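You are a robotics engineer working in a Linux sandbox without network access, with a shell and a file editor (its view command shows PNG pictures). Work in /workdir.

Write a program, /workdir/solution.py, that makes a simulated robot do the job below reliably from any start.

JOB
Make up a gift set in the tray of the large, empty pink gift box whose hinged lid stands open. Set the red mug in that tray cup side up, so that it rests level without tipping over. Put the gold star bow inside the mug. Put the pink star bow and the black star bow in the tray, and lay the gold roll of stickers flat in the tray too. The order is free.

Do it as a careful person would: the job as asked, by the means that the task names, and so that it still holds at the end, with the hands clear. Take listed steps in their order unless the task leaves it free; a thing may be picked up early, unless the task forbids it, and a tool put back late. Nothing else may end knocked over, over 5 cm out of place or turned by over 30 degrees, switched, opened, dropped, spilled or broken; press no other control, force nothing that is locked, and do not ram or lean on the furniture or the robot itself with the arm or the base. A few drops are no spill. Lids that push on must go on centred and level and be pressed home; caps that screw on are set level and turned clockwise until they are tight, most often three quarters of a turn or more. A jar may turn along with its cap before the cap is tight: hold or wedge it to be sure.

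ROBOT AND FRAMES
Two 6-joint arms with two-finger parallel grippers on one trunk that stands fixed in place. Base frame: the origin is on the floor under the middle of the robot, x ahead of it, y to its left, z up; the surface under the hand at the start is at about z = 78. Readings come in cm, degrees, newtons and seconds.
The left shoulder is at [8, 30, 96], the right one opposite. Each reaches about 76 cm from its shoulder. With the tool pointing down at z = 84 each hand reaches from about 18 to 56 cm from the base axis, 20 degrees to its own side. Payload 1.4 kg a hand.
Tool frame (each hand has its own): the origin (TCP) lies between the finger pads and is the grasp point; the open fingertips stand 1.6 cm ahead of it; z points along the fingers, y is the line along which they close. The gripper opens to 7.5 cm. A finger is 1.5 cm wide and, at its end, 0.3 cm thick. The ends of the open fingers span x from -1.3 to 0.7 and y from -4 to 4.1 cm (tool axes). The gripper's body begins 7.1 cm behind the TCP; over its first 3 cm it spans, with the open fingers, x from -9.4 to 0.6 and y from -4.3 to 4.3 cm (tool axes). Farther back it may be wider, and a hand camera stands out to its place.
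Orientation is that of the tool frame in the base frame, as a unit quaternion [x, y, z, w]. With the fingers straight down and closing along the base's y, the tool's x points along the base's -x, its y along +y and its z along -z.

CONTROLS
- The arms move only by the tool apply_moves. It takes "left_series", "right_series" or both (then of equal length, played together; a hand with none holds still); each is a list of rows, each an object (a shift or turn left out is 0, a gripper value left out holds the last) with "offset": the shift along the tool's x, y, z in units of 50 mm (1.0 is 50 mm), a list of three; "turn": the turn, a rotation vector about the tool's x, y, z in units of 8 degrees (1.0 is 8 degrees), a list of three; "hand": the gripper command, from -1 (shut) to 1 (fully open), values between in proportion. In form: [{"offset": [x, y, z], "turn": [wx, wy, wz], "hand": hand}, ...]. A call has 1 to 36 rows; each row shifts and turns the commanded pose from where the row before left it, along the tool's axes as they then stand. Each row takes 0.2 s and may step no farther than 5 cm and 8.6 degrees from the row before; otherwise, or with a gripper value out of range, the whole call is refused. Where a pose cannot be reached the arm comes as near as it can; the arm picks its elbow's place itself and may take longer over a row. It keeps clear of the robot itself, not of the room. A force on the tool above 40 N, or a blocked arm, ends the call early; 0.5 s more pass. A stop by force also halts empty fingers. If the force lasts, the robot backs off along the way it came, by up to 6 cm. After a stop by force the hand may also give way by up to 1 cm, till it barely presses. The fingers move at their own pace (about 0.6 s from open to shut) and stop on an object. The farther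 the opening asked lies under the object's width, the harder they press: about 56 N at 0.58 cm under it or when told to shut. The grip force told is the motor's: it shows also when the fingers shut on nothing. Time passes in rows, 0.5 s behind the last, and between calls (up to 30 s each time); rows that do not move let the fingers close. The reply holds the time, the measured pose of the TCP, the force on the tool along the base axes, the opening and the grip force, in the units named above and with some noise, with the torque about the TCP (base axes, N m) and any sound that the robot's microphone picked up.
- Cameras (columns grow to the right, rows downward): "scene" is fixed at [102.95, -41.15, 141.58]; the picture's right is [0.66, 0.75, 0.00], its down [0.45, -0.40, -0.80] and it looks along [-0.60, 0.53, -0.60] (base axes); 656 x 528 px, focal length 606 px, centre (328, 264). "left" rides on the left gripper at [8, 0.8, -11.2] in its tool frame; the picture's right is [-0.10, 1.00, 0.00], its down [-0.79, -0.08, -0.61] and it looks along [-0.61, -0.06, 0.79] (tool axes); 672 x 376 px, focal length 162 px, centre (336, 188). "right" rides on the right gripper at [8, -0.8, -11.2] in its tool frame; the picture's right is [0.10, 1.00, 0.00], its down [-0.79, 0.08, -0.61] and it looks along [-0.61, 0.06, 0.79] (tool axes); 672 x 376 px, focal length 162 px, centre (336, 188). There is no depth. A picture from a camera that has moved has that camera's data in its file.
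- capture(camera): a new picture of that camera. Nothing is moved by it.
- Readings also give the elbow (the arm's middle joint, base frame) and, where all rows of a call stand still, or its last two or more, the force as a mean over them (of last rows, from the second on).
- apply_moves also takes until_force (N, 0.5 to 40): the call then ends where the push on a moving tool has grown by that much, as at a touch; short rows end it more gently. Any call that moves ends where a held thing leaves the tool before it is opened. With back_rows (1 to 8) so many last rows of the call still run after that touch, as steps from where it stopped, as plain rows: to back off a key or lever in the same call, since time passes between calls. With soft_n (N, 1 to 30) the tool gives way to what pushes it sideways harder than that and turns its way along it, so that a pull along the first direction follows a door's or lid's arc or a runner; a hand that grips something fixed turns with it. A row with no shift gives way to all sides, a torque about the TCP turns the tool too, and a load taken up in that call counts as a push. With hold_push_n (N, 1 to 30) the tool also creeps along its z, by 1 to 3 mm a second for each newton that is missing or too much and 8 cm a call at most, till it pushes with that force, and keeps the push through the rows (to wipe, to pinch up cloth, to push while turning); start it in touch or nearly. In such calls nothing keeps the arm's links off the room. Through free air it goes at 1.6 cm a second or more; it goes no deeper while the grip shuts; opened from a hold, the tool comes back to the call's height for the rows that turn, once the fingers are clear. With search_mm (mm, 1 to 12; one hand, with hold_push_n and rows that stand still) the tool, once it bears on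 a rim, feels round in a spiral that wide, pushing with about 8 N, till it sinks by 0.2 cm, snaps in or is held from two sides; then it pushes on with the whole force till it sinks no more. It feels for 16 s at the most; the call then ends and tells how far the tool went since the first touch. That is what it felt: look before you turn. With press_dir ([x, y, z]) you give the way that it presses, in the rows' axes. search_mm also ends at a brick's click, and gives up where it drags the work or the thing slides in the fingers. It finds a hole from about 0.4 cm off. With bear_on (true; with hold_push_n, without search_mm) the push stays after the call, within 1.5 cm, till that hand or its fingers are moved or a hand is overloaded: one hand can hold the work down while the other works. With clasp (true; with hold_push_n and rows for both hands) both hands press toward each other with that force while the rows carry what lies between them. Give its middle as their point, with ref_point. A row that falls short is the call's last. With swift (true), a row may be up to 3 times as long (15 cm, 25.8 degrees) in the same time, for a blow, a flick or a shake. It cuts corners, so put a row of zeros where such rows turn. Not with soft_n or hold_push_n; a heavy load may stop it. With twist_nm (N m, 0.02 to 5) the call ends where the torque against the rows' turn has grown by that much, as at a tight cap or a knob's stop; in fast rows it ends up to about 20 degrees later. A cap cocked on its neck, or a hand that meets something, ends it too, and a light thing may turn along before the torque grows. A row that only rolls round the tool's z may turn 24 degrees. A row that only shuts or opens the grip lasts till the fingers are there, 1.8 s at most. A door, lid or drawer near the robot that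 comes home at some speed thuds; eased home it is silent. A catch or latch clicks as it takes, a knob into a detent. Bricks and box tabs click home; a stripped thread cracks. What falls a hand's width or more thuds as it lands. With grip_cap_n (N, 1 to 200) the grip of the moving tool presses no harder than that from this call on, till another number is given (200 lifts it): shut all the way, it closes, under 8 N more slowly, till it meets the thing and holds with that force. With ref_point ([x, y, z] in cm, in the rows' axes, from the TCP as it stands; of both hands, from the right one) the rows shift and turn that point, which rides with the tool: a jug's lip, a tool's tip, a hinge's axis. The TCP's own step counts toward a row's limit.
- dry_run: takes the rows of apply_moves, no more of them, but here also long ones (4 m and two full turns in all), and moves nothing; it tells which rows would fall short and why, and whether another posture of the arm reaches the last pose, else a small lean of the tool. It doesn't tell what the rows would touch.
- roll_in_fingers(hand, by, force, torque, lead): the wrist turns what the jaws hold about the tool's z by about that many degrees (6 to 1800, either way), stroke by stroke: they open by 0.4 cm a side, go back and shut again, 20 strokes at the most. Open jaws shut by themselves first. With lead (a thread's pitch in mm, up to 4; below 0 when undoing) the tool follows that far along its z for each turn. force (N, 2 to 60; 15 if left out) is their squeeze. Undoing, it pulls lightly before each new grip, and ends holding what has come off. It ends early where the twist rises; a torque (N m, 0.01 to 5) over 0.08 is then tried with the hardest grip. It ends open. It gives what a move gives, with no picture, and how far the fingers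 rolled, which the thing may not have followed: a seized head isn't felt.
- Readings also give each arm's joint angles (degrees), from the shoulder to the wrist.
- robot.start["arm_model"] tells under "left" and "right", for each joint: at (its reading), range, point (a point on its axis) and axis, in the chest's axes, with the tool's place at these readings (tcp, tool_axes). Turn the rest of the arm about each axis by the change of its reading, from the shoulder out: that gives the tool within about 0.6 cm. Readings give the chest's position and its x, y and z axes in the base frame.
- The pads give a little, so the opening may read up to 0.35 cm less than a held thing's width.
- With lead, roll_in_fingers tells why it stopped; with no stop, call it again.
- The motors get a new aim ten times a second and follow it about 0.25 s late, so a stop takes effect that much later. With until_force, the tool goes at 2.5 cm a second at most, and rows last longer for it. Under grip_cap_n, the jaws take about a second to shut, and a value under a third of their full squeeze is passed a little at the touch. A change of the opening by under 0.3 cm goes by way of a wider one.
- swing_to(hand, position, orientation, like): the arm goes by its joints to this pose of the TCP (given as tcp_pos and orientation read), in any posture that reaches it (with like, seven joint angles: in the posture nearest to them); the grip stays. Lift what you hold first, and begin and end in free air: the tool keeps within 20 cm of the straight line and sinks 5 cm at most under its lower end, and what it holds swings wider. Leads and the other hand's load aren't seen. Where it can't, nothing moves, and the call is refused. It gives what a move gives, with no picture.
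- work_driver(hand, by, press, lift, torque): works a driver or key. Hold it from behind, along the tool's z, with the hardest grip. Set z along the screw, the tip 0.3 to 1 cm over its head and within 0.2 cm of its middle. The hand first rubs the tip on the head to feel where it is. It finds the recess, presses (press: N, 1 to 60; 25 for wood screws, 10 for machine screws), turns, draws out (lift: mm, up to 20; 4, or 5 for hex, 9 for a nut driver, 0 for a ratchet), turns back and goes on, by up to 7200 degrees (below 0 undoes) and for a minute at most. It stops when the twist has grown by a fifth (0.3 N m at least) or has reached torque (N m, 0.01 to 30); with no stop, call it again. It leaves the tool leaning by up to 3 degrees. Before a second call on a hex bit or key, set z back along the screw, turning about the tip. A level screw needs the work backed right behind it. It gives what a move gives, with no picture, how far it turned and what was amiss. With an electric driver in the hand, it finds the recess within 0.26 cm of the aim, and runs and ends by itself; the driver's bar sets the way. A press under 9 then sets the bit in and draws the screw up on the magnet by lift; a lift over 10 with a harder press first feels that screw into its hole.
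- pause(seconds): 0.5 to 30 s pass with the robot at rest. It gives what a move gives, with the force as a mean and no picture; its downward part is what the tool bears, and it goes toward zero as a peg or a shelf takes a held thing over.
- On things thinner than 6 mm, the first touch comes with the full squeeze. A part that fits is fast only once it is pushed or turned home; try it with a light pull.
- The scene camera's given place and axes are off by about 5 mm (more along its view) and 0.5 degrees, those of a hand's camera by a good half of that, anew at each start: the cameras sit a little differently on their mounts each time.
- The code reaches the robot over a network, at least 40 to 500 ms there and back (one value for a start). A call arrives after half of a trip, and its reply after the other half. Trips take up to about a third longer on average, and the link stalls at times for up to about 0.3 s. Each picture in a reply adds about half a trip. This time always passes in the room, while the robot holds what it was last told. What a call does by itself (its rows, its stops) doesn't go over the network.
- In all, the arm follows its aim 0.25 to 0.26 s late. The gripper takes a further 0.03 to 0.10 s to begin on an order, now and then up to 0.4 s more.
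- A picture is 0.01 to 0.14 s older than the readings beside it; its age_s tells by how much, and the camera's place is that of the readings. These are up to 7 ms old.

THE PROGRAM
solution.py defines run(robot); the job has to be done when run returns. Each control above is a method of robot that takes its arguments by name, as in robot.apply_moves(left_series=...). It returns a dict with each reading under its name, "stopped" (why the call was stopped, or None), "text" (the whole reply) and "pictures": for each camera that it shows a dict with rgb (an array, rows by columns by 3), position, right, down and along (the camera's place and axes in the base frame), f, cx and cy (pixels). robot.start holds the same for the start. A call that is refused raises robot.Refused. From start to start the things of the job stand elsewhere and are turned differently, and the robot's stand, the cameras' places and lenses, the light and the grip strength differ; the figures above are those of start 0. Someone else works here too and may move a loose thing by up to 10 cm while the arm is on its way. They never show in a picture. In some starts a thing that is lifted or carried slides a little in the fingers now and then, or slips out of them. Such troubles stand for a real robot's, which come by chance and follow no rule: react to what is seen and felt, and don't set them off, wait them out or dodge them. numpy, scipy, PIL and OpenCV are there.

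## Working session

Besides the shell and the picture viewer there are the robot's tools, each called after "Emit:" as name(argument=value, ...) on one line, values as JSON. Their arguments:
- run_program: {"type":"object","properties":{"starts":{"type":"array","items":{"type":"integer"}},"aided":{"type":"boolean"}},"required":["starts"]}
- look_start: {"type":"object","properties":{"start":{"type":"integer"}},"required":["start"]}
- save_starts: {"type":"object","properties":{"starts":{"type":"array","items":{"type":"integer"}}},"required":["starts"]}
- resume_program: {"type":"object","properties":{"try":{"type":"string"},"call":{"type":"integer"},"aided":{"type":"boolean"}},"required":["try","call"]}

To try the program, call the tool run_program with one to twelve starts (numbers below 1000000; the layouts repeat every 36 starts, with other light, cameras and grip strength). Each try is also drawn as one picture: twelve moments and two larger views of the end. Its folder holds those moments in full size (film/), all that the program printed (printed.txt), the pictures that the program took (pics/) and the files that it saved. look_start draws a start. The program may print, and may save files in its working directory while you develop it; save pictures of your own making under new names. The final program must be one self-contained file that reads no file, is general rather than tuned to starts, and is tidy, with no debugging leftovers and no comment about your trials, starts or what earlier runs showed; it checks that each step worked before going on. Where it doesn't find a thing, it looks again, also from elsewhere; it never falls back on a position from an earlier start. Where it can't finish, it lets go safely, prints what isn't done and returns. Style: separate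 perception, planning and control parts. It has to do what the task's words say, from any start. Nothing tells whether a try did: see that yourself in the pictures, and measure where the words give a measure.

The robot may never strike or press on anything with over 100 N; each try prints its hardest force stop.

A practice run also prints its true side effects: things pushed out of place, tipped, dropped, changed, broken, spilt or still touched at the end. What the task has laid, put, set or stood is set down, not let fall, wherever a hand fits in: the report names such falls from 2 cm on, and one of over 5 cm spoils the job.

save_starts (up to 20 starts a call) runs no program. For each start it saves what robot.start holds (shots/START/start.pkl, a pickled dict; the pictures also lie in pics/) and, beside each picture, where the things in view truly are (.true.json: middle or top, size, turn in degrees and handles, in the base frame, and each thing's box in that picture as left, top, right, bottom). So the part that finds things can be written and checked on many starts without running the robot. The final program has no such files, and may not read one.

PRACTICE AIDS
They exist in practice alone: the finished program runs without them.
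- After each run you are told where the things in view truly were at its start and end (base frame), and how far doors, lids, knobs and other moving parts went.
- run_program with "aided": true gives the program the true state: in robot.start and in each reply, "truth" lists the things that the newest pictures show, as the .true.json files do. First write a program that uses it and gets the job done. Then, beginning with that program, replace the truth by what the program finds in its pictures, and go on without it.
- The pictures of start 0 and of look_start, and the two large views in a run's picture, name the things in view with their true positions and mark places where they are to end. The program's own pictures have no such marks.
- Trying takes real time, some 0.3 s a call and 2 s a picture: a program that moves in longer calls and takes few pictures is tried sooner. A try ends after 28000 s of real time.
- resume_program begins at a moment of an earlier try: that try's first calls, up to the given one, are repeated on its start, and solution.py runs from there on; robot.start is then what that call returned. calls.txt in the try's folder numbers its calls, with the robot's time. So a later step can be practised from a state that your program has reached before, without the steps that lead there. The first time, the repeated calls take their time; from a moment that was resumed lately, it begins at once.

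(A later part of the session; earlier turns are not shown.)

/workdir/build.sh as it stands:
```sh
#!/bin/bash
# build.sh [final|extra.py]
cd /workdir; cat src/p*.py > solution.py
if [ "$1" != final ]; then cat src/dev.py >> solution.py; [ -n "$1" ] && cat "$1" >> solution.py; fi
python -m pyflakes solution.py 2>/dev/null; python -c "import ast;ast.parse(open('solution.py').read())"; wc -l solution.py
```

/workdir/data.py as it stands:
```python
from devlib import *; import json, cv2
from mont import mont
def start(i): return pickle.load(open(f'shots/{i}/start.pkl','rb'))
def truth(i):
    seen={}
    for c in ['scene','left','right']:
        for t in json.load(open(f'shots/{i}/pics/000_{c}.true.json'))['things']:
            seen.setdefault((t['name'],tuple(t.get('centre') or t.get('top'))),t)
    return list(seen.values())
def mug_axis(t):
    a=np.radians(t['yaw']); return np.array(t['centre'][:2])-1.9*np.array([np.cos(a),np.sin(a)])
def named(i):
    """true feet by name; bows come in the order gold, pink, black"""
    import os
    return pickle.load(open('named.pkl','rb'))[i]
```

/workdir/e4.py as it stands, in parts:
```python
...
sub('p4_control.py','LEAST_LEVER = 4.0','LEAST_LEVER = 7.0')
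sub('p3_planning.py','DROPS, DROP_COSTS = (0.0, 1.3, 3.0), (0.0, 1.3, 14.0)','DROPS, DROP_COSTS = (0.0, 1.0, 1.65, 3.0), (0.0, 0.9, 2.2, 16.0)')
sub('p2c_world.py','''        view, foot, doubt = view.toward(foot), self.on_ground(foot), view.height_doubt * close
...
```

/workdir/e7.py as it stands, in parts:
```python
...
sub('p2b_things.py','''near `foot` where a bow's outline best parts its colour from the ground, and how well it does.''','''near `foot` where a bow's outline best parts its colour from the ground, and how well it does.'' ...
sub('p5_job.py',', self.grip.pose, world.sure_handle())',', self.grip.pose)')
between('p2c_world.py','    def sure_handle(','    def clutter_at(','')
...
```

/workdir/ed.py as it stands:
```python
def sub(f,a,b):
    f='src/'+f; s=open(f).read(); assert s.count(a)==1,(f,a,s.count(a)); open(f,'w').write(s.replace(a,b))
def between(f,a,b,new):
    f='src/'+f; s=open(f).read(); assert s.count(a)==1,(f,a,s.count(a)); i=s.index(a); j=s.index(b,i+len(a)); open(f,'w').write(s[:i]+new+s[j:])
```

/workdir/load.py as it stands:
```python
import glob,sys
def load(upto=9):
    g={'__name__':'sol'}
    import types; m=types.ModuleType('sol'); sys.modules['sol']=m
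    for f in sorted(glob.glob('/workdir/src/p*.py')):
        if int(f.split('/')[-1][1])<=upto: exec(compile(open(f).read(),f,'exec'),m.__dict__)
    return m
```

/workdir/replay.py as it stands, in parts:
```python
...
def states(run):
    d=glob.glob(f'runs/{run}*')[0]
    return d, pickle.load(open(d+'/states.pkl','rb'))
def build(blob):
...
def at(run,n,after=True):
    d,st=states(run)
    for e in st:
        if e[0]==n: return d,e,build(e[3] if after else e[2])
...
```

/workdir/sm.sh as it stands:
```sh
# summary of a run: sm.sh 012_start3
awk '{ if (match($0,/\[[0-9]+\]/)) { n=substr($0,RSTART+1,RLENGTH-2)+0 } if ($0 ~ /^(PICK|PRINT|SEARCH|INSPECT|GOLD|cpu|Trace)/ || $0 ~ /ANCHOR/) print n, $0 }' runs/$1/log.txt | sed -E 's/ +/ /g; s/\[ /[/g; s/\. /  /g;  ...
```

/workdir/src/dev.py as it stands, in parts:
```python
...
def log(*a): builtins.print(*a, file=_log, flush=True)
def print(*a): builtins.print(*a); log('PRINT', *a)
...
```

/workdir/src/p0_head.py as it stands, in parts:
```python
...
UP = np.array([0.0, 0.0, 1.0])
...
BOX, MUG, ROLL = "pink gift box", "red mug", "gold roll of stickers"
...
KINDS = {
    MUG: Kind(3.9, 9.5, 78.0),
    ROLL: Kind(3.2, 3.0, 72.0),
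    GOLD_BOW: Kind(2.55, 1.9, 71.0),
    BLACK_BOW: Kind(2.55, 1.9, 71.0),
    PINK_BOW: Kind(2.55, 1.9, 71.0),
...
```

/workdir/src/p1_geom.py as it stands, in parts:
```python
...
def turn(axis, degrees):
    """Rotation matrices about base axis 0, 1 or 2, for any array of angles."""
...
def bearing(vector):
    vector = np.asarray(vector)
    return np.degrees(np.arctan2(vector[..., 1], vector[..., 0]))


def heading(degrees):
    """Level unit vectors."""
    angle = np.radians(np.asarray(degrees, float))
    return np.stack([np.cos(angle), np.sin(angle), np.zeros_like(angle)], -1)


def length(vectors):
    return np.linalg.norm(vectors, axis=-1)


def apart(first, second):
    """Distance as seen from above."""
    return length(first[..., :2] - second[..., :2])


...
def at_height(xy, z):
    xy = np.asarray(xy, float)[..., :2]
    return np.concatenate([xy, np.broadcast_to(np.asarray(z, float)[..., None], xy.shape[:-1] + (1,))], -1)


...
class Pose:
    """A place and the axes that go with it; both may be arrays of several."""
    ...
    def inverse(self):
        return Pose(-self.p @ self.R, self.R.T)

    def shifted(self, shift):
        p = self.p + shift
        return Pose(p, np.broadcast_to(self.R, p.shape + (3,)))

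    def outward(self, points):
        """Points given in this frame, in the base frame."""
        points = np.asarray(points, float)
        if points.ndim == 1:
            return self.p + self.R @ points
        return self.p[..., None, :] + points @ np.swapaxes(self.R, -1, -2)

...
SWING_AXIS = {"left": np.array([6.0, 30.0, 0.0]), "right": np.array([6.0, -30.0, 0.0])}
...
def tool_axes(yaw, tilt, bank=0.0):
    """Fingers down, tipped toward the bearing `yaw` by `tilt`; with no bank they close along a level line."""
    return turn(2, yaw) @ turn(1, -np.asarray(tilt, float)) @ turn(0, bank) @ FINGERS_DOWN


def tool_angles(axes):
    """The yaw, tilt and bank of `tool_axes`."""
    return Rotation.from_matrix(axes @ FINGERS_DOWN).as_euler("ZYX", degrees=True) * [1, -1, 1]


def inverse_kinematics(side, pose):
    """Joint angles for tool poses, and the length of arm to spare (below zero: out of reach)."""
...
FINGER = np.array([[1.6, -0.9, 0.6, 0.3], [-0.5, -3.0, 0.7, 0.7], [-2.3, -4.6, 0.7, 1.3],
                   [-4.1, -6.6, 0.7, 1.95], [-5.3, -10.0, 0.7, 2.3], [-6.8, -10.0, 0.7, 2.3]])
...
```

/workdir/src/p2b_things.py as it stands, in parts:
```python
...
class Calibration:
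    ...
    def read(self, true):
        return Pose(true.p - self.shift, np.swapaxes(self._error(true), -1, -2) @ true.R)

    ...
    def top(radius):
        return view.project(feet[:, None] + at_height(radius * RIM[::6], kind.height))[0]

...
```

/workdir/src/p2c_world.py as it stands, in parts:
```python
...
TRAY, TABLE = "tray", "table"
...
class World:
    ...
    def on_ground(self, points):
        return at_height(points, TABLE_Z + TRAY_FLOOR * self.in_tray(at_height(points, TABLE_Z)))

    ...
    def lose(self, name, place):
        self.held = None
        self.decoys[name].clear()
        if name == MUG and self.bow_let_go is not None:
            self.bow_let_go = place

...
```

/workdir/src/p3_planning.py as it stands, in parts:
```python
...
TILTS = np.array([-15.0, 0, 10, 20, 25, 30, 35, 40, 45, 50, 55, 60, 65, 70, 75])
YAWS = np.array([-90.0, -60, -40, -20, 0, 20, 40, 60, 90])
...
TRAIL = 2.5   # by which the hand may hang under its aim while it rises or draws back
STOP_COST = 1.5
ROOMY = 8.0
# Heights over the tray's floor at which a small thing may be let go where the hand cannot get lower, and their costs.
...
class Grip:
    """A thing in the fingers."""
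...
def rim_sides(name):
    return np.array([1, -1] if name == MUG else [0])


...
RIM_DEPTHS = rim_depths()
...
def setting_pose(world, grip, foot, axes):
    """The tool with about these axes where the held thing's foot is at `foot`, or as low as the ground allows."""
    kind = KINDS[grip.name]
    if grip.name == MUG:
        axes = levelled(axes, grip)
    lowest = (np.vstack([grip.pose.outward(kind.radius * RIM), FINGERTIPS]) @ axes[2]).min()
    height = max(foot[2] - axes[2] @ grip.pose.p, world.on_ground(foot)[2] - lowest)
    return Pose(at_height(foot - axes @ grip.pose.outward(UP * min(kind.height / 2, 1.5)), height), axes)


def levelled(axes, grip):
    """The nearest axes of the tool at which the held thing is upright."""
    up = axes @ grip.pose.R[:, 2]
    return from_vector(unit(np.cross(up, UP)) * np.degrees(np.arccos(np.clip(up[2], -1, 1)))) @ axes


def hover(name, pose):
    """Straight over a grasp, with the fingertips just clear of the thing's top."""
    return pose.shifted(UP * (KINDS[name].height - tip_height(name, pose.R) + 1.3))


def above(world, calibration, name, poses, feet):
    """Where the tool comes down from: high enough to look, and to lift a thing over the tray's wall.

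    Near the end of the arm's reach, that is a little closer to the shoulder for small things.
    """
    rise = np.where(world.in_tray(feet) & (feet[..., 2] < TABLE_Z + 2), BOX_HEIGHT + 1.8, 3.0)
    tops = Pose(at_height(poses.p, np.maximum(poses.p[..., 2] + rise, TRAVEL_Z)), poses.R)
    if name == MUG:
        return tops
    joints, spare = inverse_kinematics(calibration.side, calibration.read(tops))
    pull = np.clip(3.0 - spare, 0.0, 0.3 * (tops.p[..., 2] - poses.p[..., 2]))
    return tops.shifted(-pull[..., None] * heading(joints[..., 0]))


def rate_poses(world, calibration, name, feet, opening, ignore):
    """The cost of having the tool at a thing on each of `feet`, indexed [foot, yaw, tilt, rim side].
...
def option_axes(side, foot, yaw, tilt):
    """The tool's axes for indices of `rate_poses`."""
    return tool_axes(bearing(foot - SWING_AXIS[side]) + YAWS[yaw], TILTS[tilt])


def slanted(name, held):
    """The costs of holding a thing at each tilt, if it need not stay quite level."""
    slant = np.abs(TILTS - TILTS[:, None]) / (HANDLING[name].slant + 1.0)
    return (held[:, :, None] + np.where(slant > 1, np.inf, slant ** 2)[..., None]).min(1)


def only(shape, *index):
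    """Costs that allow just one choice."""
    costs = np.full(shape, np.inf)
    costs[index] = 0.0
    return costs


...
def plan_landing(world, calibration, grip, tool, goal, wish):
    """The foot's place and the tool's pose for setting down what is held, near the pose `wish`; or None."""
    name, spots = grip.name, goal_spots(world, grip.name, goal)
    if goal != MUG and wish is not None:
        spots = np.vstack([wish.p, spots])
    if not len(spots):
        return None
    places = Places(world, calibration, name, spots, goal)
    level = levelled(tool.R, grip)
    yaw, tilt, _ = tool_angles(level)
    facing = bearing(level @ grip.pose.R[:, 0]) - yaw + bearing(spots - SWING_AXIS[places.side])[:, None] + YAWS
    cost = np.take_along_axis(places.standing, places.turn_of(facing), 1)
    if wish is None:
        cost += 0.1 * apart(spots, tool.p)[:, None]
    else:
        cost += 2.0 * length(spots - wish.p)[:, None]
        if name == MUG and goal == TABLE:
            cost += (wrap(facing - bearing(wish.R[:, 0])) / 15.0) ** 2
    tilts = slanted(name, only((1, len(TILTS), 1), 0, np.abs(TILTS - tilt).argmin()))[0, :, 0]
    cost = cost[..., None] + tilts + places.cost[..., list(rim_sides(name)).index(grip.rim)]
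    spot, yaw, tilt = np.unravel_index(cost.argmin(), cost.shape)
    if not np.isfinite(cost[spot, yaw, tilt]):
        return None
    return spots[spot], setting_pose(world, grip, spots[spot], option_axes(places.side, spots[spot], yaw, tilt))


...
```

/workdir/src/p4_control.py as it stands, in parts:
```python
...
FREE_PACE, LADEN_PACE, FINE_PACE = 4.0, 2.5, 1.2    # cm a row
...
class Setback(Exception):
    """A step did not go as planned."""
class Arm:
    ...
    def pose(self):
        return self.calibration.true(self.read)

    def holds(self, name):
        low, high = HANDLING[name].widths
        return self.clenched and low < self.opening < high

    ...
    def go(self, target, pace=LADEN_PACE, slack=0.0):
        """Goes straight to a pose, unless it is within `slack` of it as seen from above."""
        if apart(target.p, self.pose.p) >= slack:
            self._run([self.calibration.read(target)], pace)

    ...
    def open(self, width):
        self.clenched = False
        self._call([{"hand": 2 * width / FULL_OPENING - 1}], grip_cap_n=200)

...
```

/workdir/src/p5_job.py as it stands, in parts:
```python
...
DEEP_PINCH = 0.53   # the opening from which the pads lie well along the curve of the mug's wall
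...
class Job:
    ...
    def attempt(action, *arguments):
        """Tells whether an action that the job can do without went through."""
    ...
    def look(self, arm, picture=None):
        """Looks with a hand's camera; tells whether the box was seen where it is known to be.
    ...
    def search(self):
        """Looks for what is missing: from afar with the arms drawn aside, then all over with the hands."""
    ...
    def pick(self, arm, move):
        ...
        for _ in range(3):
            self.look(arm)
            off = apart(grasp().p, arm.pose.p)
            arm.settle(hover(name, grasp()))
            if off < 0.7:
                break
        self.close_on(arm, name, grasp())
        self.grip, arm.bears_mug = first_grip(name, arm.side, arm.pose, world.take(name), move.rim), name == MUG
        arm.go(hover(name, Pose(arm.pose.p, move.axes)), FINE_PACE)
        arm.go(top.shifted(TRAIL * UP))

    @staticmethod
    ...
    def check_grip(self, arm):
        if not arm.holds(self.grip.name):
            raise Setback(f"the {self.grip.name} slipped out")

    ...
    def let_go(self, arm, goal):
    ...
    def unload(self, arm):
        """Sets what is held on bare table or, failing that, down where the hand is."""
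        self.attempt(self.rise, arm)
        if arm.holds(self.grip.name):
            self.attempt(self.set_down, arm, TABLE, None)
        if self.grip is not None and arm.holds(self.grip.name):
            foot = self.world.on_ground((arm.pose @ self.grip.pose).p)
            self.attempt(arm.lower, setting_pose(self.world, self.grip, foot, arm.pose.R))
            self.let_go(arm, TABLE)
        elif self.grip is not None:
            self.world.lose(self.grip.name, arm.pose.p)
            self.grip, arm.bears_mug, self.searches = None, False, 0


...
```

```bash
cd /workdir && cat > slides.py <<'E'
import re,glob,sys,numpy as np
for f in sorted(sum([glob.glob(f'runs/{p}*/log.txt') for p in sys.argv[1:]],[])):
    t=open(f).read(); out=[]
    for b in re.split(r'\n(?=PICK)',t):
        if not b.startswith('PICK'): continue
        L=b.split('\n'); name=L[0].split()[1]+L[0].split()[2][0]
        tilt=re.search(r'\[ *(-?[\d.]+) +(-?[\d.]+)',L[0])[2]
        ws=[(float(re.search(r' t([\d.]+)',l)[1]),int(re.search(r'rows (\d+)',l)[1]),float(m[1])) for l in L if (m:=re.search(r' w ([\d.]+) g ([\d.]+)',l)) and float(m[2])>20]
        ev=[f"{a[2]}>{b_[2]}(r{b_[1]},{b_[0]-ws[0][0]:.0f}s)" for a,b_ in zip(ws[1:],ws[2:]) if a[2]-b_[2]>(0.055 if name=='redm' else 0.3)]
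        if ev: out.append(f"{name}{tilt} "+' '.join(ev))
    if out: print(f.split('/')[1],' | '.join(out)[:220])
E
python slides.py 02 03; python -c "
from load import load; S=load(3); print(dict(zip(S.TILTS,S.RIM_DEPTHS.round(2))))"; grep -h "left the tool" runs/*/printed.txt | sort | uniq -c; grep -l "left the tool\|slipped out" runs/*/printed.txt
```

```text
020_start65 redm50. 0.81>0.75(r10,8s)
020_start81 redm45. 0.73>0.66(r8,8s) | redm55. 0.79>0.73(r7,3s)
027_start130 pinks40. 5.0>0.0(r1,9s) | redm60. 0.78>0.0(r1,6s)
027_start143 golds20. 4.86>0.02(r1,8s) | redm55. 0.76>0.01(r1,10s)
027_start147 pinks40. 5.01>0.0(r1,15s) | blacks40. 5.06>0.0(r1,11s) | redm65. 0.69>0.0(r1,9s)
028_start146 redm60. 0.77>0.7(r20,10s)
028_start188 redm55. 0.74>0.61(r20,10s)
028_start81 redm55. 0.74>0.58(r25,11s)
029_start106 redm60. 0.87>0.78(r7,3s)
031_start142 redm65. 0.83>0.75(r2,4s) 0.71>0.61(r22,32s)
031_start225 redm55. 0.75>0.67(r3,14s)
032_start142 redm65. 0.85>0.78(r2,4s)
032_start202 redm60. 1.04>0.85(r7,3s)
033_start202 redm65. 0.77>0.7(r30,13s)
033_start260 pinks35. 5.04>4.72(r24,10s) | redm45. 0.75>0.36(r6,3s)
033_start262 redm45. 0.78>0.01(r6,3s)
033_start266 redm65. 0.78>0.65(r7,3s) 0.64>0.54(r33,14s)
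033_start267 redm60. 0.73>0.65(r30,12s) | redm55. 0.71>0.63(r28,13s) | redm60. 0.68>0.59(r21,15s) | redm55. 0.73>0.0(r29,8s)
{np.float64(-15.0): np.float64(1.34), np.float64(0.0): np.float64(2.1), np.float64(10.0): np.float64(2.92), np.float64(20.0): np.float64(4.32), np.float64(25.0): np.float64(4.58), np.float64(30.0): np.float64(3.85), np.float64(35.0): np.float64(3.38), np.float64(40.0): np.float64(2.92), np.float64(45.0): np.float64(2.55), np.float64(50.0): np.float64(2.24), np.float64(55.0): np.float64(1.93), np.float64(60.0): np.float64(1.66), np.float64(65.0): np.float64(1.39), np.float64(70.0): np.float64(1.1), np.float64(75.0): np.float64(0.81)}
      1 Setback: the left arm was stopped: stopped in row 2 (left hand): the held thing left the tool; the commanded pose is now the measured one
      1 Setback: the left arm was stopped: stopped in row 8 (left hand): the held thing left the tool; the commanded pose is now the measured one
      1 Setback: the right arm was stopped: stopped in row 1 (right hand): the held thing left the tool; the commanded pose is now the measured one
      1 Setback: the right arm was stopped: stopped in row 4 (right hand): the held thing left the tool; the commanded pose is now the measured one
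      1 Setback: the right arm was stopped: stopped in row 9 (right hand): the held thing left the tool; the commanded pose is now the measured one
runs/016_start21/printed.txt
runs/016_start4/printed.txt
runs/027_start147/printed.txt
runs/028_start186/printed.txt
runs/033_start262/printed.txt
runs/033_start267/printed.txt
```

```bash
cd /workdir && for r in 016_start21 016_start4 028_start186; do echo $r; grep -B6 "left the tool\|slipped out" runs/$r/log.txt | sed -E 's/ +/ /g' | cut -c1-200 | grep -v "^ truth" | head -8; done; ./sm.sh 033_start260; awk '/PICK red mug/{f=1} f' runs/033_start260/log.txt | sed -E 's/ +/ /g' | cut -c1-210 | sed -n '8,40p'
```

```text
016_start21
PRINT Setback: no place for the red mug
RECOVER ['red mug'] set()
SET table None
LOOK [169] left True twist [ 0. -1.9 2.3] shift [-2.73 1.05 -0.61] grip [ 9.99 -3.7 4.49] up [-0.03 0.08 1. ] | gold r[ 72.7 -14. ] pink s[ 72.7 -26.8] black [ 70.3 -20.5] h3
 [170] t210.4 l rows 8 at [55.03 33.53 94.3 ] [-4. 73. 1.] lag [ 1.82 -0.17 2.38] [-5. 3. 3.] F [-5. 0. 0.] w 0.0 g 40.1 stopped in row 8 (left hand): the held thing left the tool; the commanded pose 
PRINT Setback: the left arm was stopped: stopped in row 8 (left hand): the held thing left the tool; the commanded pose is now the measured one
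016_start4
 [24] t37.7 r rows 1 at [63.44 5.05 81.54] [30. 46. -0.] lag [0.28 0.14 0.93] [-0. 1. 0.] F [13. 8. 2.] w 7.5 g 0.1 
 [25] t39.8 r rows 1 at [63.45 5.13 81.49] [30. 46. 0.] lag [0.29 0.22 0.88] [-0. 1. 0.] F [-0. 0. 2.] w 5.1 g 24.1 
 [26] t40.8 r rows 1 at [63.45 5.13 81.51] [30. 46. 0.] lag [0.29 0.22 0.9 ] [-0. 1. 0.] F [1. 1. 1.] w 5.1 g 23.2 
 [27] t42.3 r rows 4 at [63.54 5.19 85.01] [30. 46. 0.] lag [0.09 0.06 0.7 ] [-0. 1. 0.] F [-13. -7. 0.] w 5.1 g 23.2 
 [28] t43.8 r rows 4 at [60.79 3.5 91.33] [30. 45. -0.] lag [ 0.08 0.04 -0.17] [ 0. -0. 0.] F [9. 6. 1.] w 5.2 g 0.0 
SET red mug [ 65.48 -21.25 87.5 ]
PRINT Setback: the gold star bow slipped out
028_start186
 settled 1 err [ 0.05 -0.03 -0.28] rot 0.6
 [181] t301.1 r rows 1 at [26.25 14.54 82.28] [66. 40. -0.] lag [-0.01 0.15 0.54] [ 0.1 -0.7 -0. 0.2 -0.2 -0.2] F [-2. -1. 3.] w 7.47 g 0.0 
 [182] t302.2 r rows 1 at [26.28 14.58 81.33] [66. 40. -0.] lag [0.02 0.19 0.59] [ 0.1 -0.7 -0.2 0.3 -0.2 -0.2] F [-1. -0. 3.] w 7.47 g 0.0 
 [183] t303.3 r rows 1 at [26.21 14.48 80.32] [66. 40. -0.] lag [-0.05 0.16 0.58] [ 0.2 -0.8 0.1 0.1 -0.2 -0.2] F [-0. 1. 3.] w 7.47 g 0.1 
 [184] t304.3 r rows 1 at [26.23 14.54 80.25] [66. 40. -0.] lag [-0.03 0.22 0.65] [ 0.2 -0.8 -0.1 0.3 -0.2 -0.2] F [-0. 0. 2.] w 7.47 g 0.0 
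 lowered 4 err [ 0.05 -0.06 -0.06] rot 0.6
 [185] t306.8 r rows 1 at [26.27 14.5 80.07] [66. 39. 0.] lag [0.01 0.18 0.47] [ 0.1 -0.5 -0.2 0.3 -0. -0.2] F [0. 2. 2.] w 3.26 g 0.0 stopped in row 1 (right hand): the held thing left the tool; the 
PRINT Setback: the right arm was stopped: stopped in row 1 (right hand): the held thing left the tool; the commanded pose is now the measured one
0 SEARCH ['black star bow'] set()
15 PICK gold star bow left [-2 10 0] rim 0 -> red mug [51.13 16.77 87.26] cost 0.4
45 GOLD True
48 PICK gold roll of stickers right [54 25 0] rim 0 -> tray [56.12 -13.99 78.3 ] cost 0.9
81 PICK pink star bow right [60 35 0] rim 0 -> tray [68.45 -22.26 78.3 ] cost 0.9
111 PICK black star bow left [7 -15 0] rim 0 -> table [27 6 78] cost 6.7
141 PICK black star bow right [60 20 0] rim 0 -> tray [55.12 -23.23 78.3 ] cost 0.0
172 PICK red mug left [-56 45 0] rim -1 -> tray [55.7 -3.2 78.3] cost 1.1
208 INSPECT [] set()
211 PRINT The gift set is made up.
211 cpu 89.546485811
 truth mug[50.6 17. 82.7]<tool [5.6 3.6 5.8]> star[50.6 16.6 79.6]tilt180 star[ 69.9 -22.3 79.2] star[ 55.8 -23.5 79.2] seal[ 55.9 -14. 79.8]
 [180] t288.9 l rows 1 at [47.48 15.23 90.27] [-56. 45. 0.] lag [0.16 0.19 0.49] [ 0.3 -0.5 -0.3 0.3 -0.1 -0.1] F [-2. 1. 3.] w 3.22 g 0.1 
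 [181] t289.7 l rows 1 at [47.5 15.06 90.32] [-56. 45. 0.] lag [0.24 0.15 0.6 ] [ 0.3 -0.6 -0.3 0.1 -0.1 -0.1] F [-0. 0. 2.] w 3.22 g 0.1 
 settled 2 err [-0.08 0.03 -0.13] rot 0.2
 [182] t290.4 l rows 1 at [47.34 15.07 89.21] [-56. 45. -0.] lag [0.08 0.16 0.49] [ 0.3 -0.7 -0.1 0.3 -0.1 -0.2] F [1. 1. 2.] w 3.22 g 0.1 
 [183] t291.4 l rows 1 at [47.41 15. 88.21] [-56. 45. -0.] lag [0.1 0.09 0.49] [ 0.1 -0.6 -0.2 0.4 0.2 0. ] F [-4. 2. 0.] w 3.22 g 0.1 
 [184] t292.2 l rows 1 at [47.42 15. 87.25] [-56. 45. -0.] lag [0.11 0.03 0.53] [ 0.1 -0.7 -0.2 0.3 -0. -0. ] F [0. 0. 4.] w 3.22 g 0.1 
 [185] t293.0 l rows 1 at [47.43 15.03 86.37] [-56. 45. 0.] lag [0.11 0. 0.51] [ 0. -0.6 -0.1 0.2 0.1 -0. ] F [ 3. -1. 2.] w 3.22 g 0.2 
 lowered 4 err [-0.01 0.06 0.02] rot 0.1
 [186] t294.0 l rows 1 at [47.64 15.03 86.45] [-56. 45. 1.] lag [0.32 0. 0.59] [ 0. -0.6 -0.3 -0. 0.2 -0.2] F [ 0. -0. 2.] w 0.75 g 57.6 
 [187] t294.8 l rows 1 at [47.64 15.03 86.45] [-56. 45. 1.] lag [0.32 0. 0.59] [ 0. -0.6 -0.3 -0. 0.2 -0.2] F [ 0. -0. 2.] w 0.75 g 56.9 
 [188] t296.6 l rows 6 at [47.13 15.15 89.95] [-54. 44. -2.] lag [-0.51 0.12 -0.3 ] [ 0.1 0.1 -0.1 1.5 -0.1 0.4] F [-2. -0. -7.] w 0.36 g 57.0 
 [189] t297.6 l rows 2 at [47.1 15.26 93.64] [-55. 44. -1.] lag [-0.32 0.13 -0.36] [ 0.1 0.3 -0. 0.9 -0.1 0.3] F [-2. -1. -7.] w 0.36 g 56.6 
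SET tray [55.7 -3.2 78.3]
LOOK [190] left True twist [-0.3 -2. 3.3] shift [-1.01 -0.05 0. ] grip [8.23 3.7 7.62] up [ 0.07 -0.06 1. ] | gold r[ 56.2 -13.8] pink s[ 69.5 -22.5] black [ 55.7 -23.4] h2
 truth mug[48.9 17.5 87.1]tilt10<tool [5.1 3.2 4. ]> star[48.7 17.1 84.2]tilt170 star[ 69.9 -22.3 79.2] star[ 55.8 -23.5 79.2] seal[ 55.9 -14. 79.8]
 [191] t303.5 l rows 20 at [ 52.79 -5.78 100.01] [-33. 49. -1.] lag [-0.54 0.29 1.7 ] [ 0.1 -1.6 -1. 2.4 -0.8 0.1] F [ 2. 1. -1.] w 0.36 g 57.0 
LOOK [193] left True twist [ 0.7 -1.9 2.4] shift [-0.8 0.13 -0.63] grip [8.23 3.7 7.62] up [ 0.01 -0.01 1. ] | gold r[ 56.4 -14.5] pink s[ 69.5 -22.5] black [ 56.1 -23.8] h2
 truth mug[54.6 -2.9 93.1]tilt6<tool [4.9 3.1 4. ]> star[54.7 -3.3 90. ]tilt174 star[ 69.9 -22.3 79.2] star[ 55.8 -23.5 79.2] seal[ 55.9 -14. 79.8]
 [194] t306.9 l rows 4 at [53.08 -5.88 93.04] [-34. 49. -0.] lag [-0.25 0.18 1.53] [ 0.2 -1.4 -1.1 2.5 -0.7 -0.2] F [ 4. -3. 0.] w 0.36 g 56.7 
 [195] t307.7 l rows 1 at [53.07 -5.89 91.61] [-34. 48. -1.] lag [-0.44 0.31 1.14] [ 0.2 -1.6 -0.2 2.3 -0.8 -0.1] F [-1. 0. -0.] w 0.36 g 56.8 
 [196] t308.5 l rows 1 at [53.26 -6.03 91.35] [-34. 48. -0.] lag [-0.47 0.31 0.94] [ 0.1 -1.4 -0.3 2.4 -0.7 -0.1] F [-6. 5. -5.] w 0.36 g 56.9 
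 settled 2 err [ 0.07 -0.03 0.16] rot 1.4
 [197] t309.3 l rows 1 at [53.5 -6.33 91.17] [-34. 49. -1.] lag [-0.23 0.01 1.76] [ 0.1 -1.5 -1.4 2.8 -0.7 -0. ] F [ 4. -2. -1.] w 0.36 g 57.0 
 [198] t310.3 l rows 1 at [53.31 -6.14 89.89] [-34. 48. -0.] lag [-0.32 0.03 1.48] [-0. -1.6 -0.8 2.4 -0.6 -0. ] F [-6. 6. -4.] w 0.36 g 56.8 
 [199] t311.1 l rows 1 at [53.42 -6.15 89.71] [-34. 49. -0.] lag [-0.21 0.02 1.68] [ 0. -1.6 -1.2 2.6 -0.6 0. ] F [ 1. -0. -2.] w 0.36 g 56.8 
 [200] t311.9 l rows 1 at [53.45 -6.2 89.71] [-34. 49. -1.] lag [-0.13 -0.08 1.88] [ 0. -1.6 -1.3 2.5 -0.5 0.1] F [ 2. -2. 0.] w 0.36 g 57.0 
 [201] t312.6 l rows 1 at [53.54 -6.25 89.64] [-34. 49. -1.] lag [ 0.03 -0.22 2.02] [ 0. -1.5 -1.5 2.1 -0.6 0. ] F [ 2. -2. 0.] w 0.36 g 56.6 
 [202] t313.4 l rows 1 at [53.54 -6.33 89.52] [-34. 50. -1.] lag [ 0.16 -0.41 2.03] [-0.1 -1.4 -1.4 1.3 -0.5 0. ] F [-2. 1. -2.] w 0.35 g 57.1 
 lowered 6 err [-0.21 0.27 -0.01] rot 0.7
 [203] t314.8 l rows 4 at [53.48 -6.32 89.34] [-34. 49. -1.] lag [ 0.1 -0.4 0.42] [-0. -0.3 0.4 -1.3 -0.7 0.1] F [-4. 2. -0.] w 0.35 g 57.6 
 [204] t315.8 l rows 1 at [53.35 -6.1 89.18] [-34. 49. -0.] lag [-0.03 -0.18 0.26] [-0.1 -0.4 0.4 -0.7 -0.4 -0. ] F [-0. 0. -0.] w 2.41 g 0.1 
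 [205] t317.2 l rows 4 at [53.16 -6.01 91.55] [-34. 48. -0.] lag [-0.19 0.09 -1.25] [-0. 0.9 0.6 -0.2 -0. -0.1] F [ 2. -1. -1.] w 2.41 g 0.0 
```

```bash
cd /workdir && cat > slides2.py <<'E'
from bowset import *
from collections import defaultdict
for run in [r.split('/')[1] for p in sys.argv[1:] for r in sorted(glob.glob(f'runs/{p}*')) if os.path.exists(r+'/states.pkl')]:
    d,st=states(run); out=[]; B=None; prev=None; first=None
    for n,side,b,a,T in st:
        if not T: continue
        W,A,g=build(a)
        bx=[t for t in T if t['name']=='large magnetic gift box']
        if bx: B=S.Pose(S.at_height(np.array(bx[0]['centre']),78.),S.turn(2,bx[0]['yaw']+90))
        if W.held is None: first=None; prev=None
        if g is None or side=='scene' or W.held is None: continue
        if first is None: first=build(b)[2]; out.append(' |'+W.held[:6]+'%d'%S.tool_angles(A[side].pose.R)[1])
        X=W.box@B.inverse(); exp=(A[side].pose@first).outward(S.UP*S.KINDS[W.held].height/2)
        c=[X.outward(np.array(t['centre'])-(1.9*S.heading(t['yaw']) if t['name']=='mug' else 0)) for t in T if t['name']=={S.MUG:'mug',S.ROLL:'seal sticker roll'}.get(W.held,'star bow')]
        if not c: continue
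        c=min(c,key=lambda p:S.length(p-exp)); e=c-exp
        if S.length(e)<5: out.append('%.1f,%.1f'%(e@S.heading(S.tool_angles(A[side].pose.R)[0]),e[2]))
    print(run,' '.join(out)[:230])
E
python slides2.py 031_start2 032 033
```

```text
031_start219  |gold s66 -0.3,0.1 -0.3,0.1  |gold r54 -0.4,0.0  |pink s40 -0.1,0.2  |black 55 -0.6,0.4  |red mu62 -0.4,-0.1 -0.6,0.0  |red mu58 -0.2,-0.5 -0.3,-0.3
031_start220  |gold s40 0.1,-1.5 0.1,-1.4  |gold r10 -0.2,0.3  |pink s25 0.5,-0.3  |black 20 -0.1,0.3  |red mu39 -0.9,-0.6 -0.3,-0.1
031_start225  |gold s39 0.4,-0.2 0.4,-0.0  |gold r50 -0.3,-0.1  |pink s50 0.5,0.0  |black 45 0.0,0.3  |red mu43 -0.7,0.0 -0.6,0.1  |red mu53 -1.0,0.1 -0.9,0.0
031_start231  |gold s60 0.9,-0.2 0.9,-0.1  |gold r49 -0.6,-0.1  |pink s44 0.2,-0.2  |black 55 0.2,0.1  |red mu58 -0.3,-0.0 -0.1,-0.0
031_start233  |gold s50 -0.0,0.2 -0.0,0.1  |gold r54 -0.4,-0.0  |pink s50 -0.2,0.2  |black 46 -0.5,0.3  |red mu47 -0.7,0.2 -0.7,-0.0  |red mu58 -0.4,-0.6 -0.7,-0.4
031_start237  |gold s45 0.6,-0.1 0.5,-0.1  |gold r58 -0.3,-0.2 -0.2,-0.2  |pink s55 0.7,-0.2  |black 45 0.0,-0.0  |red mu43 -0.8,0.4 -1.1,0.7 -1.2,-0.4  |red mu57 -0.4,-0.1 -0.2,-0.2
031_start246  |gold s50 0.1,0.0 0.1,0.2  |gold r50 -0.4,-0.1  |pink s40 0.2,-0.1  |black 45 -0.4,0.2  |red mu52 -0.8,0.3 -1.0,0.5  |red mu58 -0.2,-0.8 -0.5,-0.1
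032_start142  |gold s45 0.3,-0.1 0.2,-0.0  |gold r39 -0.4,0.2  |pink s50 -0.1,0.1  |black 35 1.0,-0.2  |red mu62 -0.6,0.2 -0.1,-0.5 -0.1,-0.2
032_start200  |gold s39 -0.4,0.2 -0.3,0.3  |gold r44 -0.6,-0.0  |pink s45 0.0,0.2  |black 29 0.1,-0.1  |red mu53 -0.8,0.1 -0.5,-0.1
032_start201  |gold s45 0.1,0.1 0.1,0.0  |gold r60 -0.5,0.1 -0.5,0.1  |pink s50 0.6,-0.1 0.5,-0.0  |black 50 0.0,0.1  |red mu43 -0.8,0.3 -0.8,0.3  |red mu58 -0.6,-1.0 -0.6,-0.1
032_start202  |gold s20 -0.3,0.3 -0.2,0.3  |gold r44 -0.6,-0.5  |black 50 -0.4,0.6  |red mu57 -0.7,0.8 -0.2,0.6
032_start203  |gold s39 -0.5,0.0 -0.3,0.1  |gold r49 -0.4,-0.0  |pink s30 0.2,0.1  |black 19 -0.7,0.7  |black 35 -0.0,-0.3  |red mu54 -0.5,0.1 -0.7,0.0
032_start204  |gold s20 -0.2,0.3 -0.1,0.2  |gold r44 -0.5,0.0  |pink s55 -0.3,0.1  |black 35 -0.1,0.3  |red mu54 -0.7,-0.1 -0.8,0.2
032_start235  |gold s28 0.1,0.1 0.0,0.2  |gold r19 -0.4,0.2  |pink s20 -0.4,0.4  |black 20 -0.3,0.5  |red mu29 -0.6,0.7 -0.3,0.2
032_start250  |gold s51 -0.4,0.3 -0.4,0.3  |gold r44 -0.6,0.1 -0.6,0.1  |pink s30 -0.5,0.3  |black 40 0.2,0.1  |red mu48 -0.3,-0.2 -0.6,-0.2  |red mu48 -1.0,-0.1 -0.8,-0.3
033_start202  |gold s20 -0.3,0.4 -0.2,0.3  |gold r48 -0.6,-0.3  |pink s45 0.3,-0.1  |black 19 -0.3,0.6  |black 45 0.5,-0.1  |red mu62 -1.1,-0.1 -0.3,-0.2 -0.5,-0.3
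033_start203  |gold s39 0.1,0.1 0.1,0.1  |gold r34 -0.3,0.1  |pink s51 0.7,0.1  |black 19 -1.0,0.5  |black 25 -0.1,-0.2 -0.2,-0.6  |red mu53 -0.5,0.1 -0.5,0.2
033_start260  |gold s20 0.6,0.5 0.5,0.5  |gold r24 -0.4,-0.3  |pink s45 1.4,-0.0  |black 0 -0.3,-0.6  |black 20 0.3,0.2  |red mu44 -1.2,-2.6 -0.9,-2.5
033_start261  |gold s40 -0.2,-0.1 -0.4,0.1  |gold r48 -0.1,-0.1  |pink s49 0.5,-0.5  |black 45 -0.3,0.4  |red mu43 -0.6,0.2 -0.6,-0.1  |red mu53 -0.1,-0.6 -0.2,-0.1 -0.2,-0.1
033_start262  |gold s20 -0.0,-0.0 0.1,-0.0  |gold r35 -0.3,0.1 -0.4,0.0  |pink s50 0.5,-0.3  |black 30 0.7,-0.2  |red mu49 -0.6,-0.1 -0.5,-0.2
033_start263  |gold s35 0.1,-0.1 0.1,-0.1  |gold r50 -0.6,-0.1  |pink s25 0.1,0.1  |black 30 -0.3,0.4  |red mu48 -0.7,-0.0 -0.7,0.0
033_start264  |gold s45 -0.0,-0.0 -0.1,-0.1  |gold r44 -0.3,0.0  |pink s40 0.5,-0.0  |black 31 0.1,0.3  |red mu53 -0.4,-0.2 -0.5,-0.1
033_start265  |gold s39 -0.2,0.3 -0.1,0.2  |gold r54 -0.7,-0.1  |pink s19 -0.6,0.2  |pink s35 -0.1,0.2  |black 44 -0.3,0.3  |red mu53 -0.6,0.2 -0.4,-0.1
033_start266  |gold s70 0.3,0.2 0.3,0.1  |gold r44 -0.4,-0.0  |pink s25 0.0,0.2  |black 40 -0.1,0.1  |red mu62 0.0,-0.5 0.1,-0.7  |red mu53 -0.2,-0.2 -0.6,-0.2
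033_start267  |gold s61 0.6,-0.0 0.6,0.1  |gold r48 -0.8,-0.0  |pink s40 0.4,-0.0  |black 55 0.6,0.3  |red mu59 -0.2,-0.2 0.0,-0.4 0.1,-0.4 -0.1,-0.3  |red mu54 -0.5,-0.3 0.2,-0.6 0.2,-0.6 -0.0,-0.3  |red mu58 -0.2,-0.6 0.3,-1.1 0.2,-1.2 -0.0,
```

```bash
cd /workdir && cat t_plan.py | head -50 && python - <<'E'
from load import load; import numpy as np
S=load(3); np.set_printoptions(precision=2,suppress=True,linewidth=200)
z = np.linspace(S.FINGER[0, 0], -4.0, 113)
edges = np.vstack([np.column_stack([np.interp(-z, -S.FINGER[:, 0], S.FINGER[:, k]), 0 * z, z]) for k in (1, 2)])
ahead, _, height = np.moveaxis(S.tool_axes(0.0, S.TILTS) @ (edges - S.GRIP_POINT).T, 1, 0)
height-=height.min(1,keepdims=True)
def ext(d):
    u=height<=np.asarray(d)[...,None]
    return np.where(u,ahead,-9).max(1),np.where(u,ahead,9).min(1)
print(S.TILTS)
d=np.minimum(S.RIM_DEPTHS,2.5); f,b=ext(d); print('old depth',d,'\n front',f,'\n back',b,'\n chord',f-b)
for L in (3.6,3.9,4.2):
    D=np.arange(0.1,3.31,0.05); ok=np.array([np.subtract(*ext(np.full(15,x)))<L for x in D]); d=D[ok.sum(0)-1]; f,b=ext(d)
    print(L,'depth',d,'\n lead',-(f+b)/2)
E
```

```text
from data import *; from load import load
import sys
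S=load(3); np.set_printoptions(suppress=True,linewidth=200)
def world_of(i):
    s=start(i); N=named(i); W=S.World(); v=S.View(s['pictures']['scene'])
    for side in S.SIDES: v.block_arm(side,S.Pose(*pose_of(s,side)),7.5)
    W.box=S.find_box(v); W.observe(v,False)
    err={n[:6]:(S.apart(W.things[n].p,N[n]).round(1) if n in W.things else None) for n in S.KINDS}
    hb=S.wrap(W.handle_bearings()-N['handle']); 
    W.box=S.Pose(S.at_height(N['box'][0],78),S.turn(2,N['box'][1]))
    W.things={n:S.Pose(N[n],np.eye(3)) for n in S.KINDS}; W.handle=10.0*(np.abs(S.wrap(S.bearing(S.RIM)-N['handle']))<6)
    return W,err,hb
if __name__=='__main__':
  for i in map(int,sys.argv[1:]):
    W,err,hb=world_of(i); C=[S.Calibration(s) for s in S.SIDES]; t0=time.time()
    print(i,{k:None if v is None else float(v) for k,v in err.items()},len(hb),hb.min().round(),hb.max().round())
    made={n:0 for n in S.KINDS}
    for step in range(12):
        if not W.undone(): break
        m=S.plan_move(W,C)
        if m is None: print('   STUCK',W.undone()); break
        c=C[S.SIDES.index(m.side)]; th=W.things[m.name]; g=S.grasp_pose(m.name,th.p,m.axes,m.rim)
        grip=S.Grip(m.name,m.side,g.inverse()@th,m.rim); W.expect_miss(m.name,m.axes); W.take(m.name)
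        L=S.plan_landing(W,c,grip,g,m.goal,m.wish); made[m.name]+=m.goal==S.TABLE
        if L is None: print('   NO LANDING',m); break
        spot,p=L; sph=np.vstack([S.gripper_spheres(5),grip.spheres()])
        path=S.plan_travel(W,c,S.above(W,m.side,m.name,g,th.p).shifted(2.5*S.UP),S.above(W,m.side,m.name,p,spot),sph)
        rel=lambda P: (S.wrap(S.tool_angles(P.R)[:2]-[S.bearing(P.p-S.SWING_AXIS[m.side]),0])).round().astype(int)
        print(f"   {m.name[:9]:9s} {m.side:5s} {th.p[:2].round()} {rel(g)} -> {m.goal[:5]:5s} {spot.round(1)} {rel(p)} cost {m.cost:.1f} path",None if path is None else (path.p[:,2].max().round(1),S.clearance(W,path,sph).min().round(1)))
        W.put(m.name,p@grip.pose,m.goal)
    print('   t',round(time.time()-t0,1))
[-15.   0.  10.  20.  25.  30.  35.  40.  45.  50.  55.  60.  65.  70.  75.]
old depth [1.34 2.1  2.5  2.5  2.5  2.5  2.5  2.5  2.5  2.24 1.93 1.66 1.39 1.1  0.81] 
 front [2.65 2.7  2.31 1.83 1.64 1.48 1.35 1.23 1.13 1.15 1.16 1.17 1.16 0.63 0.73] 
 back [-1.13 -1.   -1.25 -1.5  -1.67 -1.82 -2.02 -2.24 -2.55 -2.63 -2.62 -2.67 -2.69 -2.69 -2.67] 
 chord [3.78 3.7  3.56 3.34 3.31 3.29 3.37 3.48 3.68 3.79 3.78 3.83 3.85 3.32 3.41]
3.6 depth [1.25 2.   2.5  2.8  2.85 2.85 2.75 2.6  2.4  2.1  1.8  1.5  1.35 1.2  0.85] 
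 lead [-0.67 -0.8  -0.53 -0.16  0.03  0.22  0.4   0.55  0.65  0.65  0.63  0.6   1.04  1.15  1.04]
3.9 depth [1.4  2.3  2.9  3.2  3.2  3.15 3.05 2.9  2.7  2.3  2.   1.7  1.4  1.3  0.95] 
 lead [-0.79 -0.94 -0.62 -0.19  0.05  0.27  0.48  0.66  0.81  0.76  0.77  0.77  0.76  1.29  1.21]
4.2 depth [1.6  2.65 3.25 3.3  3.3  3.3  3.3  3.25 3.   2.55 2.2  1.85 1.55 1.4  1.  ] 
 lead [-0.97 -1.09 -0.7  -0.2   0.05  0.3   0.54  0.79  0.95  0.91  0.91  0.9   0.92  1.43  1.31]
```

```bash
cd /workdir && python - <<'E'
from ed import sub
sub('p3_planning.py','''    """The tool with about these axes where the held thing's foot is at `foot`, or as low as the ground allows."""
    kind = KINDS[grip.name]
    if grip.name == MUG:
        axes = levelled(axes, grip)
''','''    """The tool with these axes where the held thing's foot is at `foot`, or as low as the ground allows."""
    kind = KINDS[grip.name]
''')
sub('p3_planning.py','''    yaw, tilt, _ = tool_angles(level)
    facing = bearing(level @ grip.pose.R[:, 0]) - yaw + bearing(spots - SWING_AXIS[places.side])[:, None] + YAWS
''','''    level_yaw, level_tilt, _ = tool_angles(level)
    yaws = bearing(spots - SWING_AXIS[places.side])[:, None] + YAWS
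    facing = bearing(level @ grip.pose.R[:, 0]) - level_yaw + yaws
''')
sub('p3_planning.py','''    tilts = slanted(name, only((1, len(TILTS), 1), 0, np.abs(TILTS - tilt).argmin()))[0, :, 0]
    cost = cost[..., None] + tilts + places.cost[..., list(rim_sides(name)).index(grip.rim)]
''','''    if name == MUG:
        tilts = np.clip(level_tilt, TILTS - 2.5, TILTS + 2.5)
        slants = np.where(np.abs(tilts - level_tilt) > MUG_SLANT, np.inf, np.abs(tilts - level_tilt))
    else:
        tilts = TILTS
        slants = slanted(name, only((1, len(TILTS), 1), 0, np.abs(TILTS - level_tilt).argmin()))[0, :, 0]
    cost = cost[..., None] + slants + places.cost[..., list(rim_sides(name)).index(grip.rim)]
''')
sub('p3_planning.py','''setting_pose(world, grip, spots[spot], option_axes(places.side, spots[spot], yaw, tilt))''','''setting_pose(world, grip, spots[spot], tool_axes(yaws[spot, yaw], tilts[tilt]))''')
sub('p3_planning.py','''STOP_COST = 1.5
''','''MUG_SLANT = 9.0   # from which the mug rights itself, if it has swung in the fingers and cannot be set down level
STOP_COST = 1.5
''')
sub('p5_job.py','''        arm.go(hover(name, Pose(arm.pose.p, move.axes)), FINE_PACE)
        arm.go(top.shifted(TRAIL * UP))
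''','''        pinch = arm.opening
        for pose, pace in ((hover(name, Pose(arm.pose.p, move.axes)), FINE_PACE), (top.shifted(TRAIL * UP), LADEN_PACE)):
            arm.go(pose, pace)
            self.check_grip(arm)
            if arm.opening < min(DEEP_PINCH, pinch - 0.15):
                self.look(arm)
                raise Setback(f"the {name} has slid in the fingers")
''')
sub('p5_job.py','''        """Sets what is held on bare table or, failing that, down where the hand is."""
        self.attempt(self.rise, arm)
        if arm.holds(self.grip.name):
            self.attempt(self.set_down, arm, TABLE, None)
        if self.grip is not None and arm.holds(self.grip.name):
            foot = self.world.on_ground((arm.pose @ self.grip.pose).p)
            self.attempt(arm.lower, setting_pose(self.world, self.grip, foot, arm.pose.R))
            self.let_go(arm, TABLE)
        elif self.grip is not None:
            self.world.lose(self.grip.name, arm.pose.p)
            self.grip, arm.bears_mug, self.searches = None, False, 0
''','''        """Sets what is held down where it is, if it has not left its place or cannot be brought to bare table."""
        world, grip = self.world, self.grip
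        if arm.holds(grip.name) and apart((arm.pose @ grip.pose).p, world.taken_from[-1]) > 3.0:
            self.attempt(self.rise, arm)
            self.attempt(self.set_down, arm, TABLE, None)
        if self.grip is not None and arm.holds(grip.name):
            foot = world.on_ground((arm.pose @ grip.pose).p)
            pose = setting_pose(world, grip, foot, levelled(arm.pose.R, grip))
            self.attempt(arm.go, pose.shifted(2.0 * UP), FINE_PACE)
            self.attempt(arm.lower, pose)
            self.let_go(arm, TABLE)
        elif self.grip is not None:
            world.lose(grip.name, arm.pose.p)
            self.grip, arm.bears_mug, self.searches = None, False, 0
''')
s=open('t_plan.py').read().replace('S.above(W,m.side,','S.above(W,c,'); open('t_plan.py','w').write(s)
E
./build.sh; python - <<'E'
from replay import *
for n in (147,150,184,187,222,225):
    d,e,(W,A,g)=at('033_start267',n); a=A['right']; grip=S.Grip(S.MUG,'right',g,-1)
    L=S.plan_landing(W,a.calibration,grip,a.pose,S.TRAY,S.Pose(np.array([72.47,-53.88,78.3]),np.eye(3)))
    print(n,S.tool_angles(S.levelled(a.pose.R,grip)),L[0],L[1].p,S.tool_angles(L[1].R),S.inverse_kinematics('right',a.calibration.read(L[1]))[1])
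E
python t_plan.py 3 15 21
```

```text
2213 solution.py
147 [-7.61 61.23 -0.  ] [ 72.47 -53.88  78.3 ] [ 69.63 -56.33  87.49] [-39.76  61.23  -0.  ] 4.242465777354248
150 [-38.87  55.82   0.  ] [ 72.47 -53.88  78.3 ] [ 69.45 -56.18  87.98] [-39.76  57.5   -0.  ] 3.3752331702491887
184 [26.1  55.04  0.  ] [ 72.47 -53.88  78.3 ] [ 70.32 -57.04  87.4 ] [-19.76  57.5   -0.  ] 2.748694016578945
187 [-38.48  48.94  -0.  ] [ 70.97 -53.84  78.3 ] [ 67.73 -55.95  88.03] [-40.15  52.5    0.  ] 3.111781978623945
222 [-41.1   57.69  -0.  ] [ 72.47 -53.88  78.3 ] [ 69.62 -56.32  87.72] [-39.76  57.69   0.  ] 3.158113339559172
225 [-39.79  52.77  -0.  ] [ 72.47 -53.88  78.3 ] [ 69.1  -55.89  88.33] [-39.76  57.5   -0.  ] 3.4306841354790762
3 {'red mu': 0.5, 'gold r': 0.3, 'gold s': 0.6, 'black ': 1.1, 'pink s': 0.5} 3 -2.0 8.0
   gold star left  [49. 20.] [-20  45] -> red m [75.9 14.  87.5] [ 0 65] cost 2.8 path (np.float64(98.0), np.float64(2.4))
   gold roll right [ 43. -22.] [-41  45] -> tray  [ 72.9 -25.3  78.3] [-20  50] cost 4.3 path (np.float64(95.0), np.float64(3.0))
   pink star right [49.  7.] [ 0 40] -> tray  [ 74.1 -11.8  79.3] [ 0 55] cost 5.9 path (np.float64(95.0), np.float64(3.0))
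   black sta right [37. 20.] [20 35] -> tray  [ 71.  -17.4  80. ] [ 0 45] cost 6.9 path (np.float64(101.0), np.float64(3.0))
   red mug   left  [76. 14.] [17 65] -> table [39.  9. 78.] [-45  65] cost 11.2 path (np.float64(94.0), np.float64(3.0))
   red mug   right [39.  9.] [24 60] -> tray  [69.8 -5.8 78.3] [-17  60] cost 5.0 path (np.float64(101.0), np.float64(2.6))
   t 12.1
15 {'red mu': 0.6, 'gold r': 1.5, 'gold s': 1.3, 'black ': 2.1, 'pink s': 1.5} 2 -4.0 1.0
   gold star right [52.  4.] [-20  45] -> red m [ 74.9 -16.   87.5] [ 0 65] cost 2.5 path (np.float64(98.0), np.float64(2.4))
   gold roll right [ 48. -52.] [41 45] -> tray  [ 74.7 -45.4  79.3] [ 0 55] cost 5.9 path (np.float64(95.0), np.float64(3.0))
   pink star right [ 56. -17.] [ 0 40] -> tray  [ 74.5 -31.8  79.3] [20 55] cost 4.8 path (np.float64(95.0), np.float64(3.0))
   black sta right [ 37. -24.] [ 0 35] -> tray  [ 71.3 -38.8  80. ] [ 0 45] cost 5.4 path (np.float64(98.0), np.float64(3.0))
   red mug   right [ 75. -16.] [ 3 60] -> tray  [ 70.6 -54.5  78.3] [-17  60] cost 4.4 path (np.float64(101.0), np.float64(3.0))
   t 12.1
21 {'red mu': 1.0, 'gold r': 1.2, 'gold s': 0.9, 'black ': 0.9, 'pink s': 0.9} 3 -2.0 8.0
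   gold star left  [49. 39.] [-20  35] -> red m [67.4 20.6 87.5] [ 0 45] cost 1.0 path (np.float64(95.0), np.float64(2.7))
   gold roll right [ 45. -23.] [ 0 45] -> tray  [ 72.9 -25.3  78.3] [-20  50] cost 3.9 path (np.float64(95.0), np.float64(3.0))
   pink star right [54. 11.] [-20  45] -> tray  [ 74.1 -11.8  79.3] [ 0 55] cost 5.5 path (np.float64(95.0), np.float64(3.0))
   black sta right [35. 12.] [-20  35] -> tray  [ 71.  -17.4  80. ] [ 0 45] cost 6.7 path (np.float64(101.0), np.float64(3.0))
   red mug   left  [67. 21.] [17 45] -> table [42. 15. 78.] [-45  45] cost 7.8 path (np.float64(94.0), np.float64(3.0))
   red mug   right [42. 15.] [24 60] -> tray  [69.8 -5.8 78.3] [-17  60] cost 5.2 path (np.float64(101.0), np.float64(2.6))
   t 10.6
```

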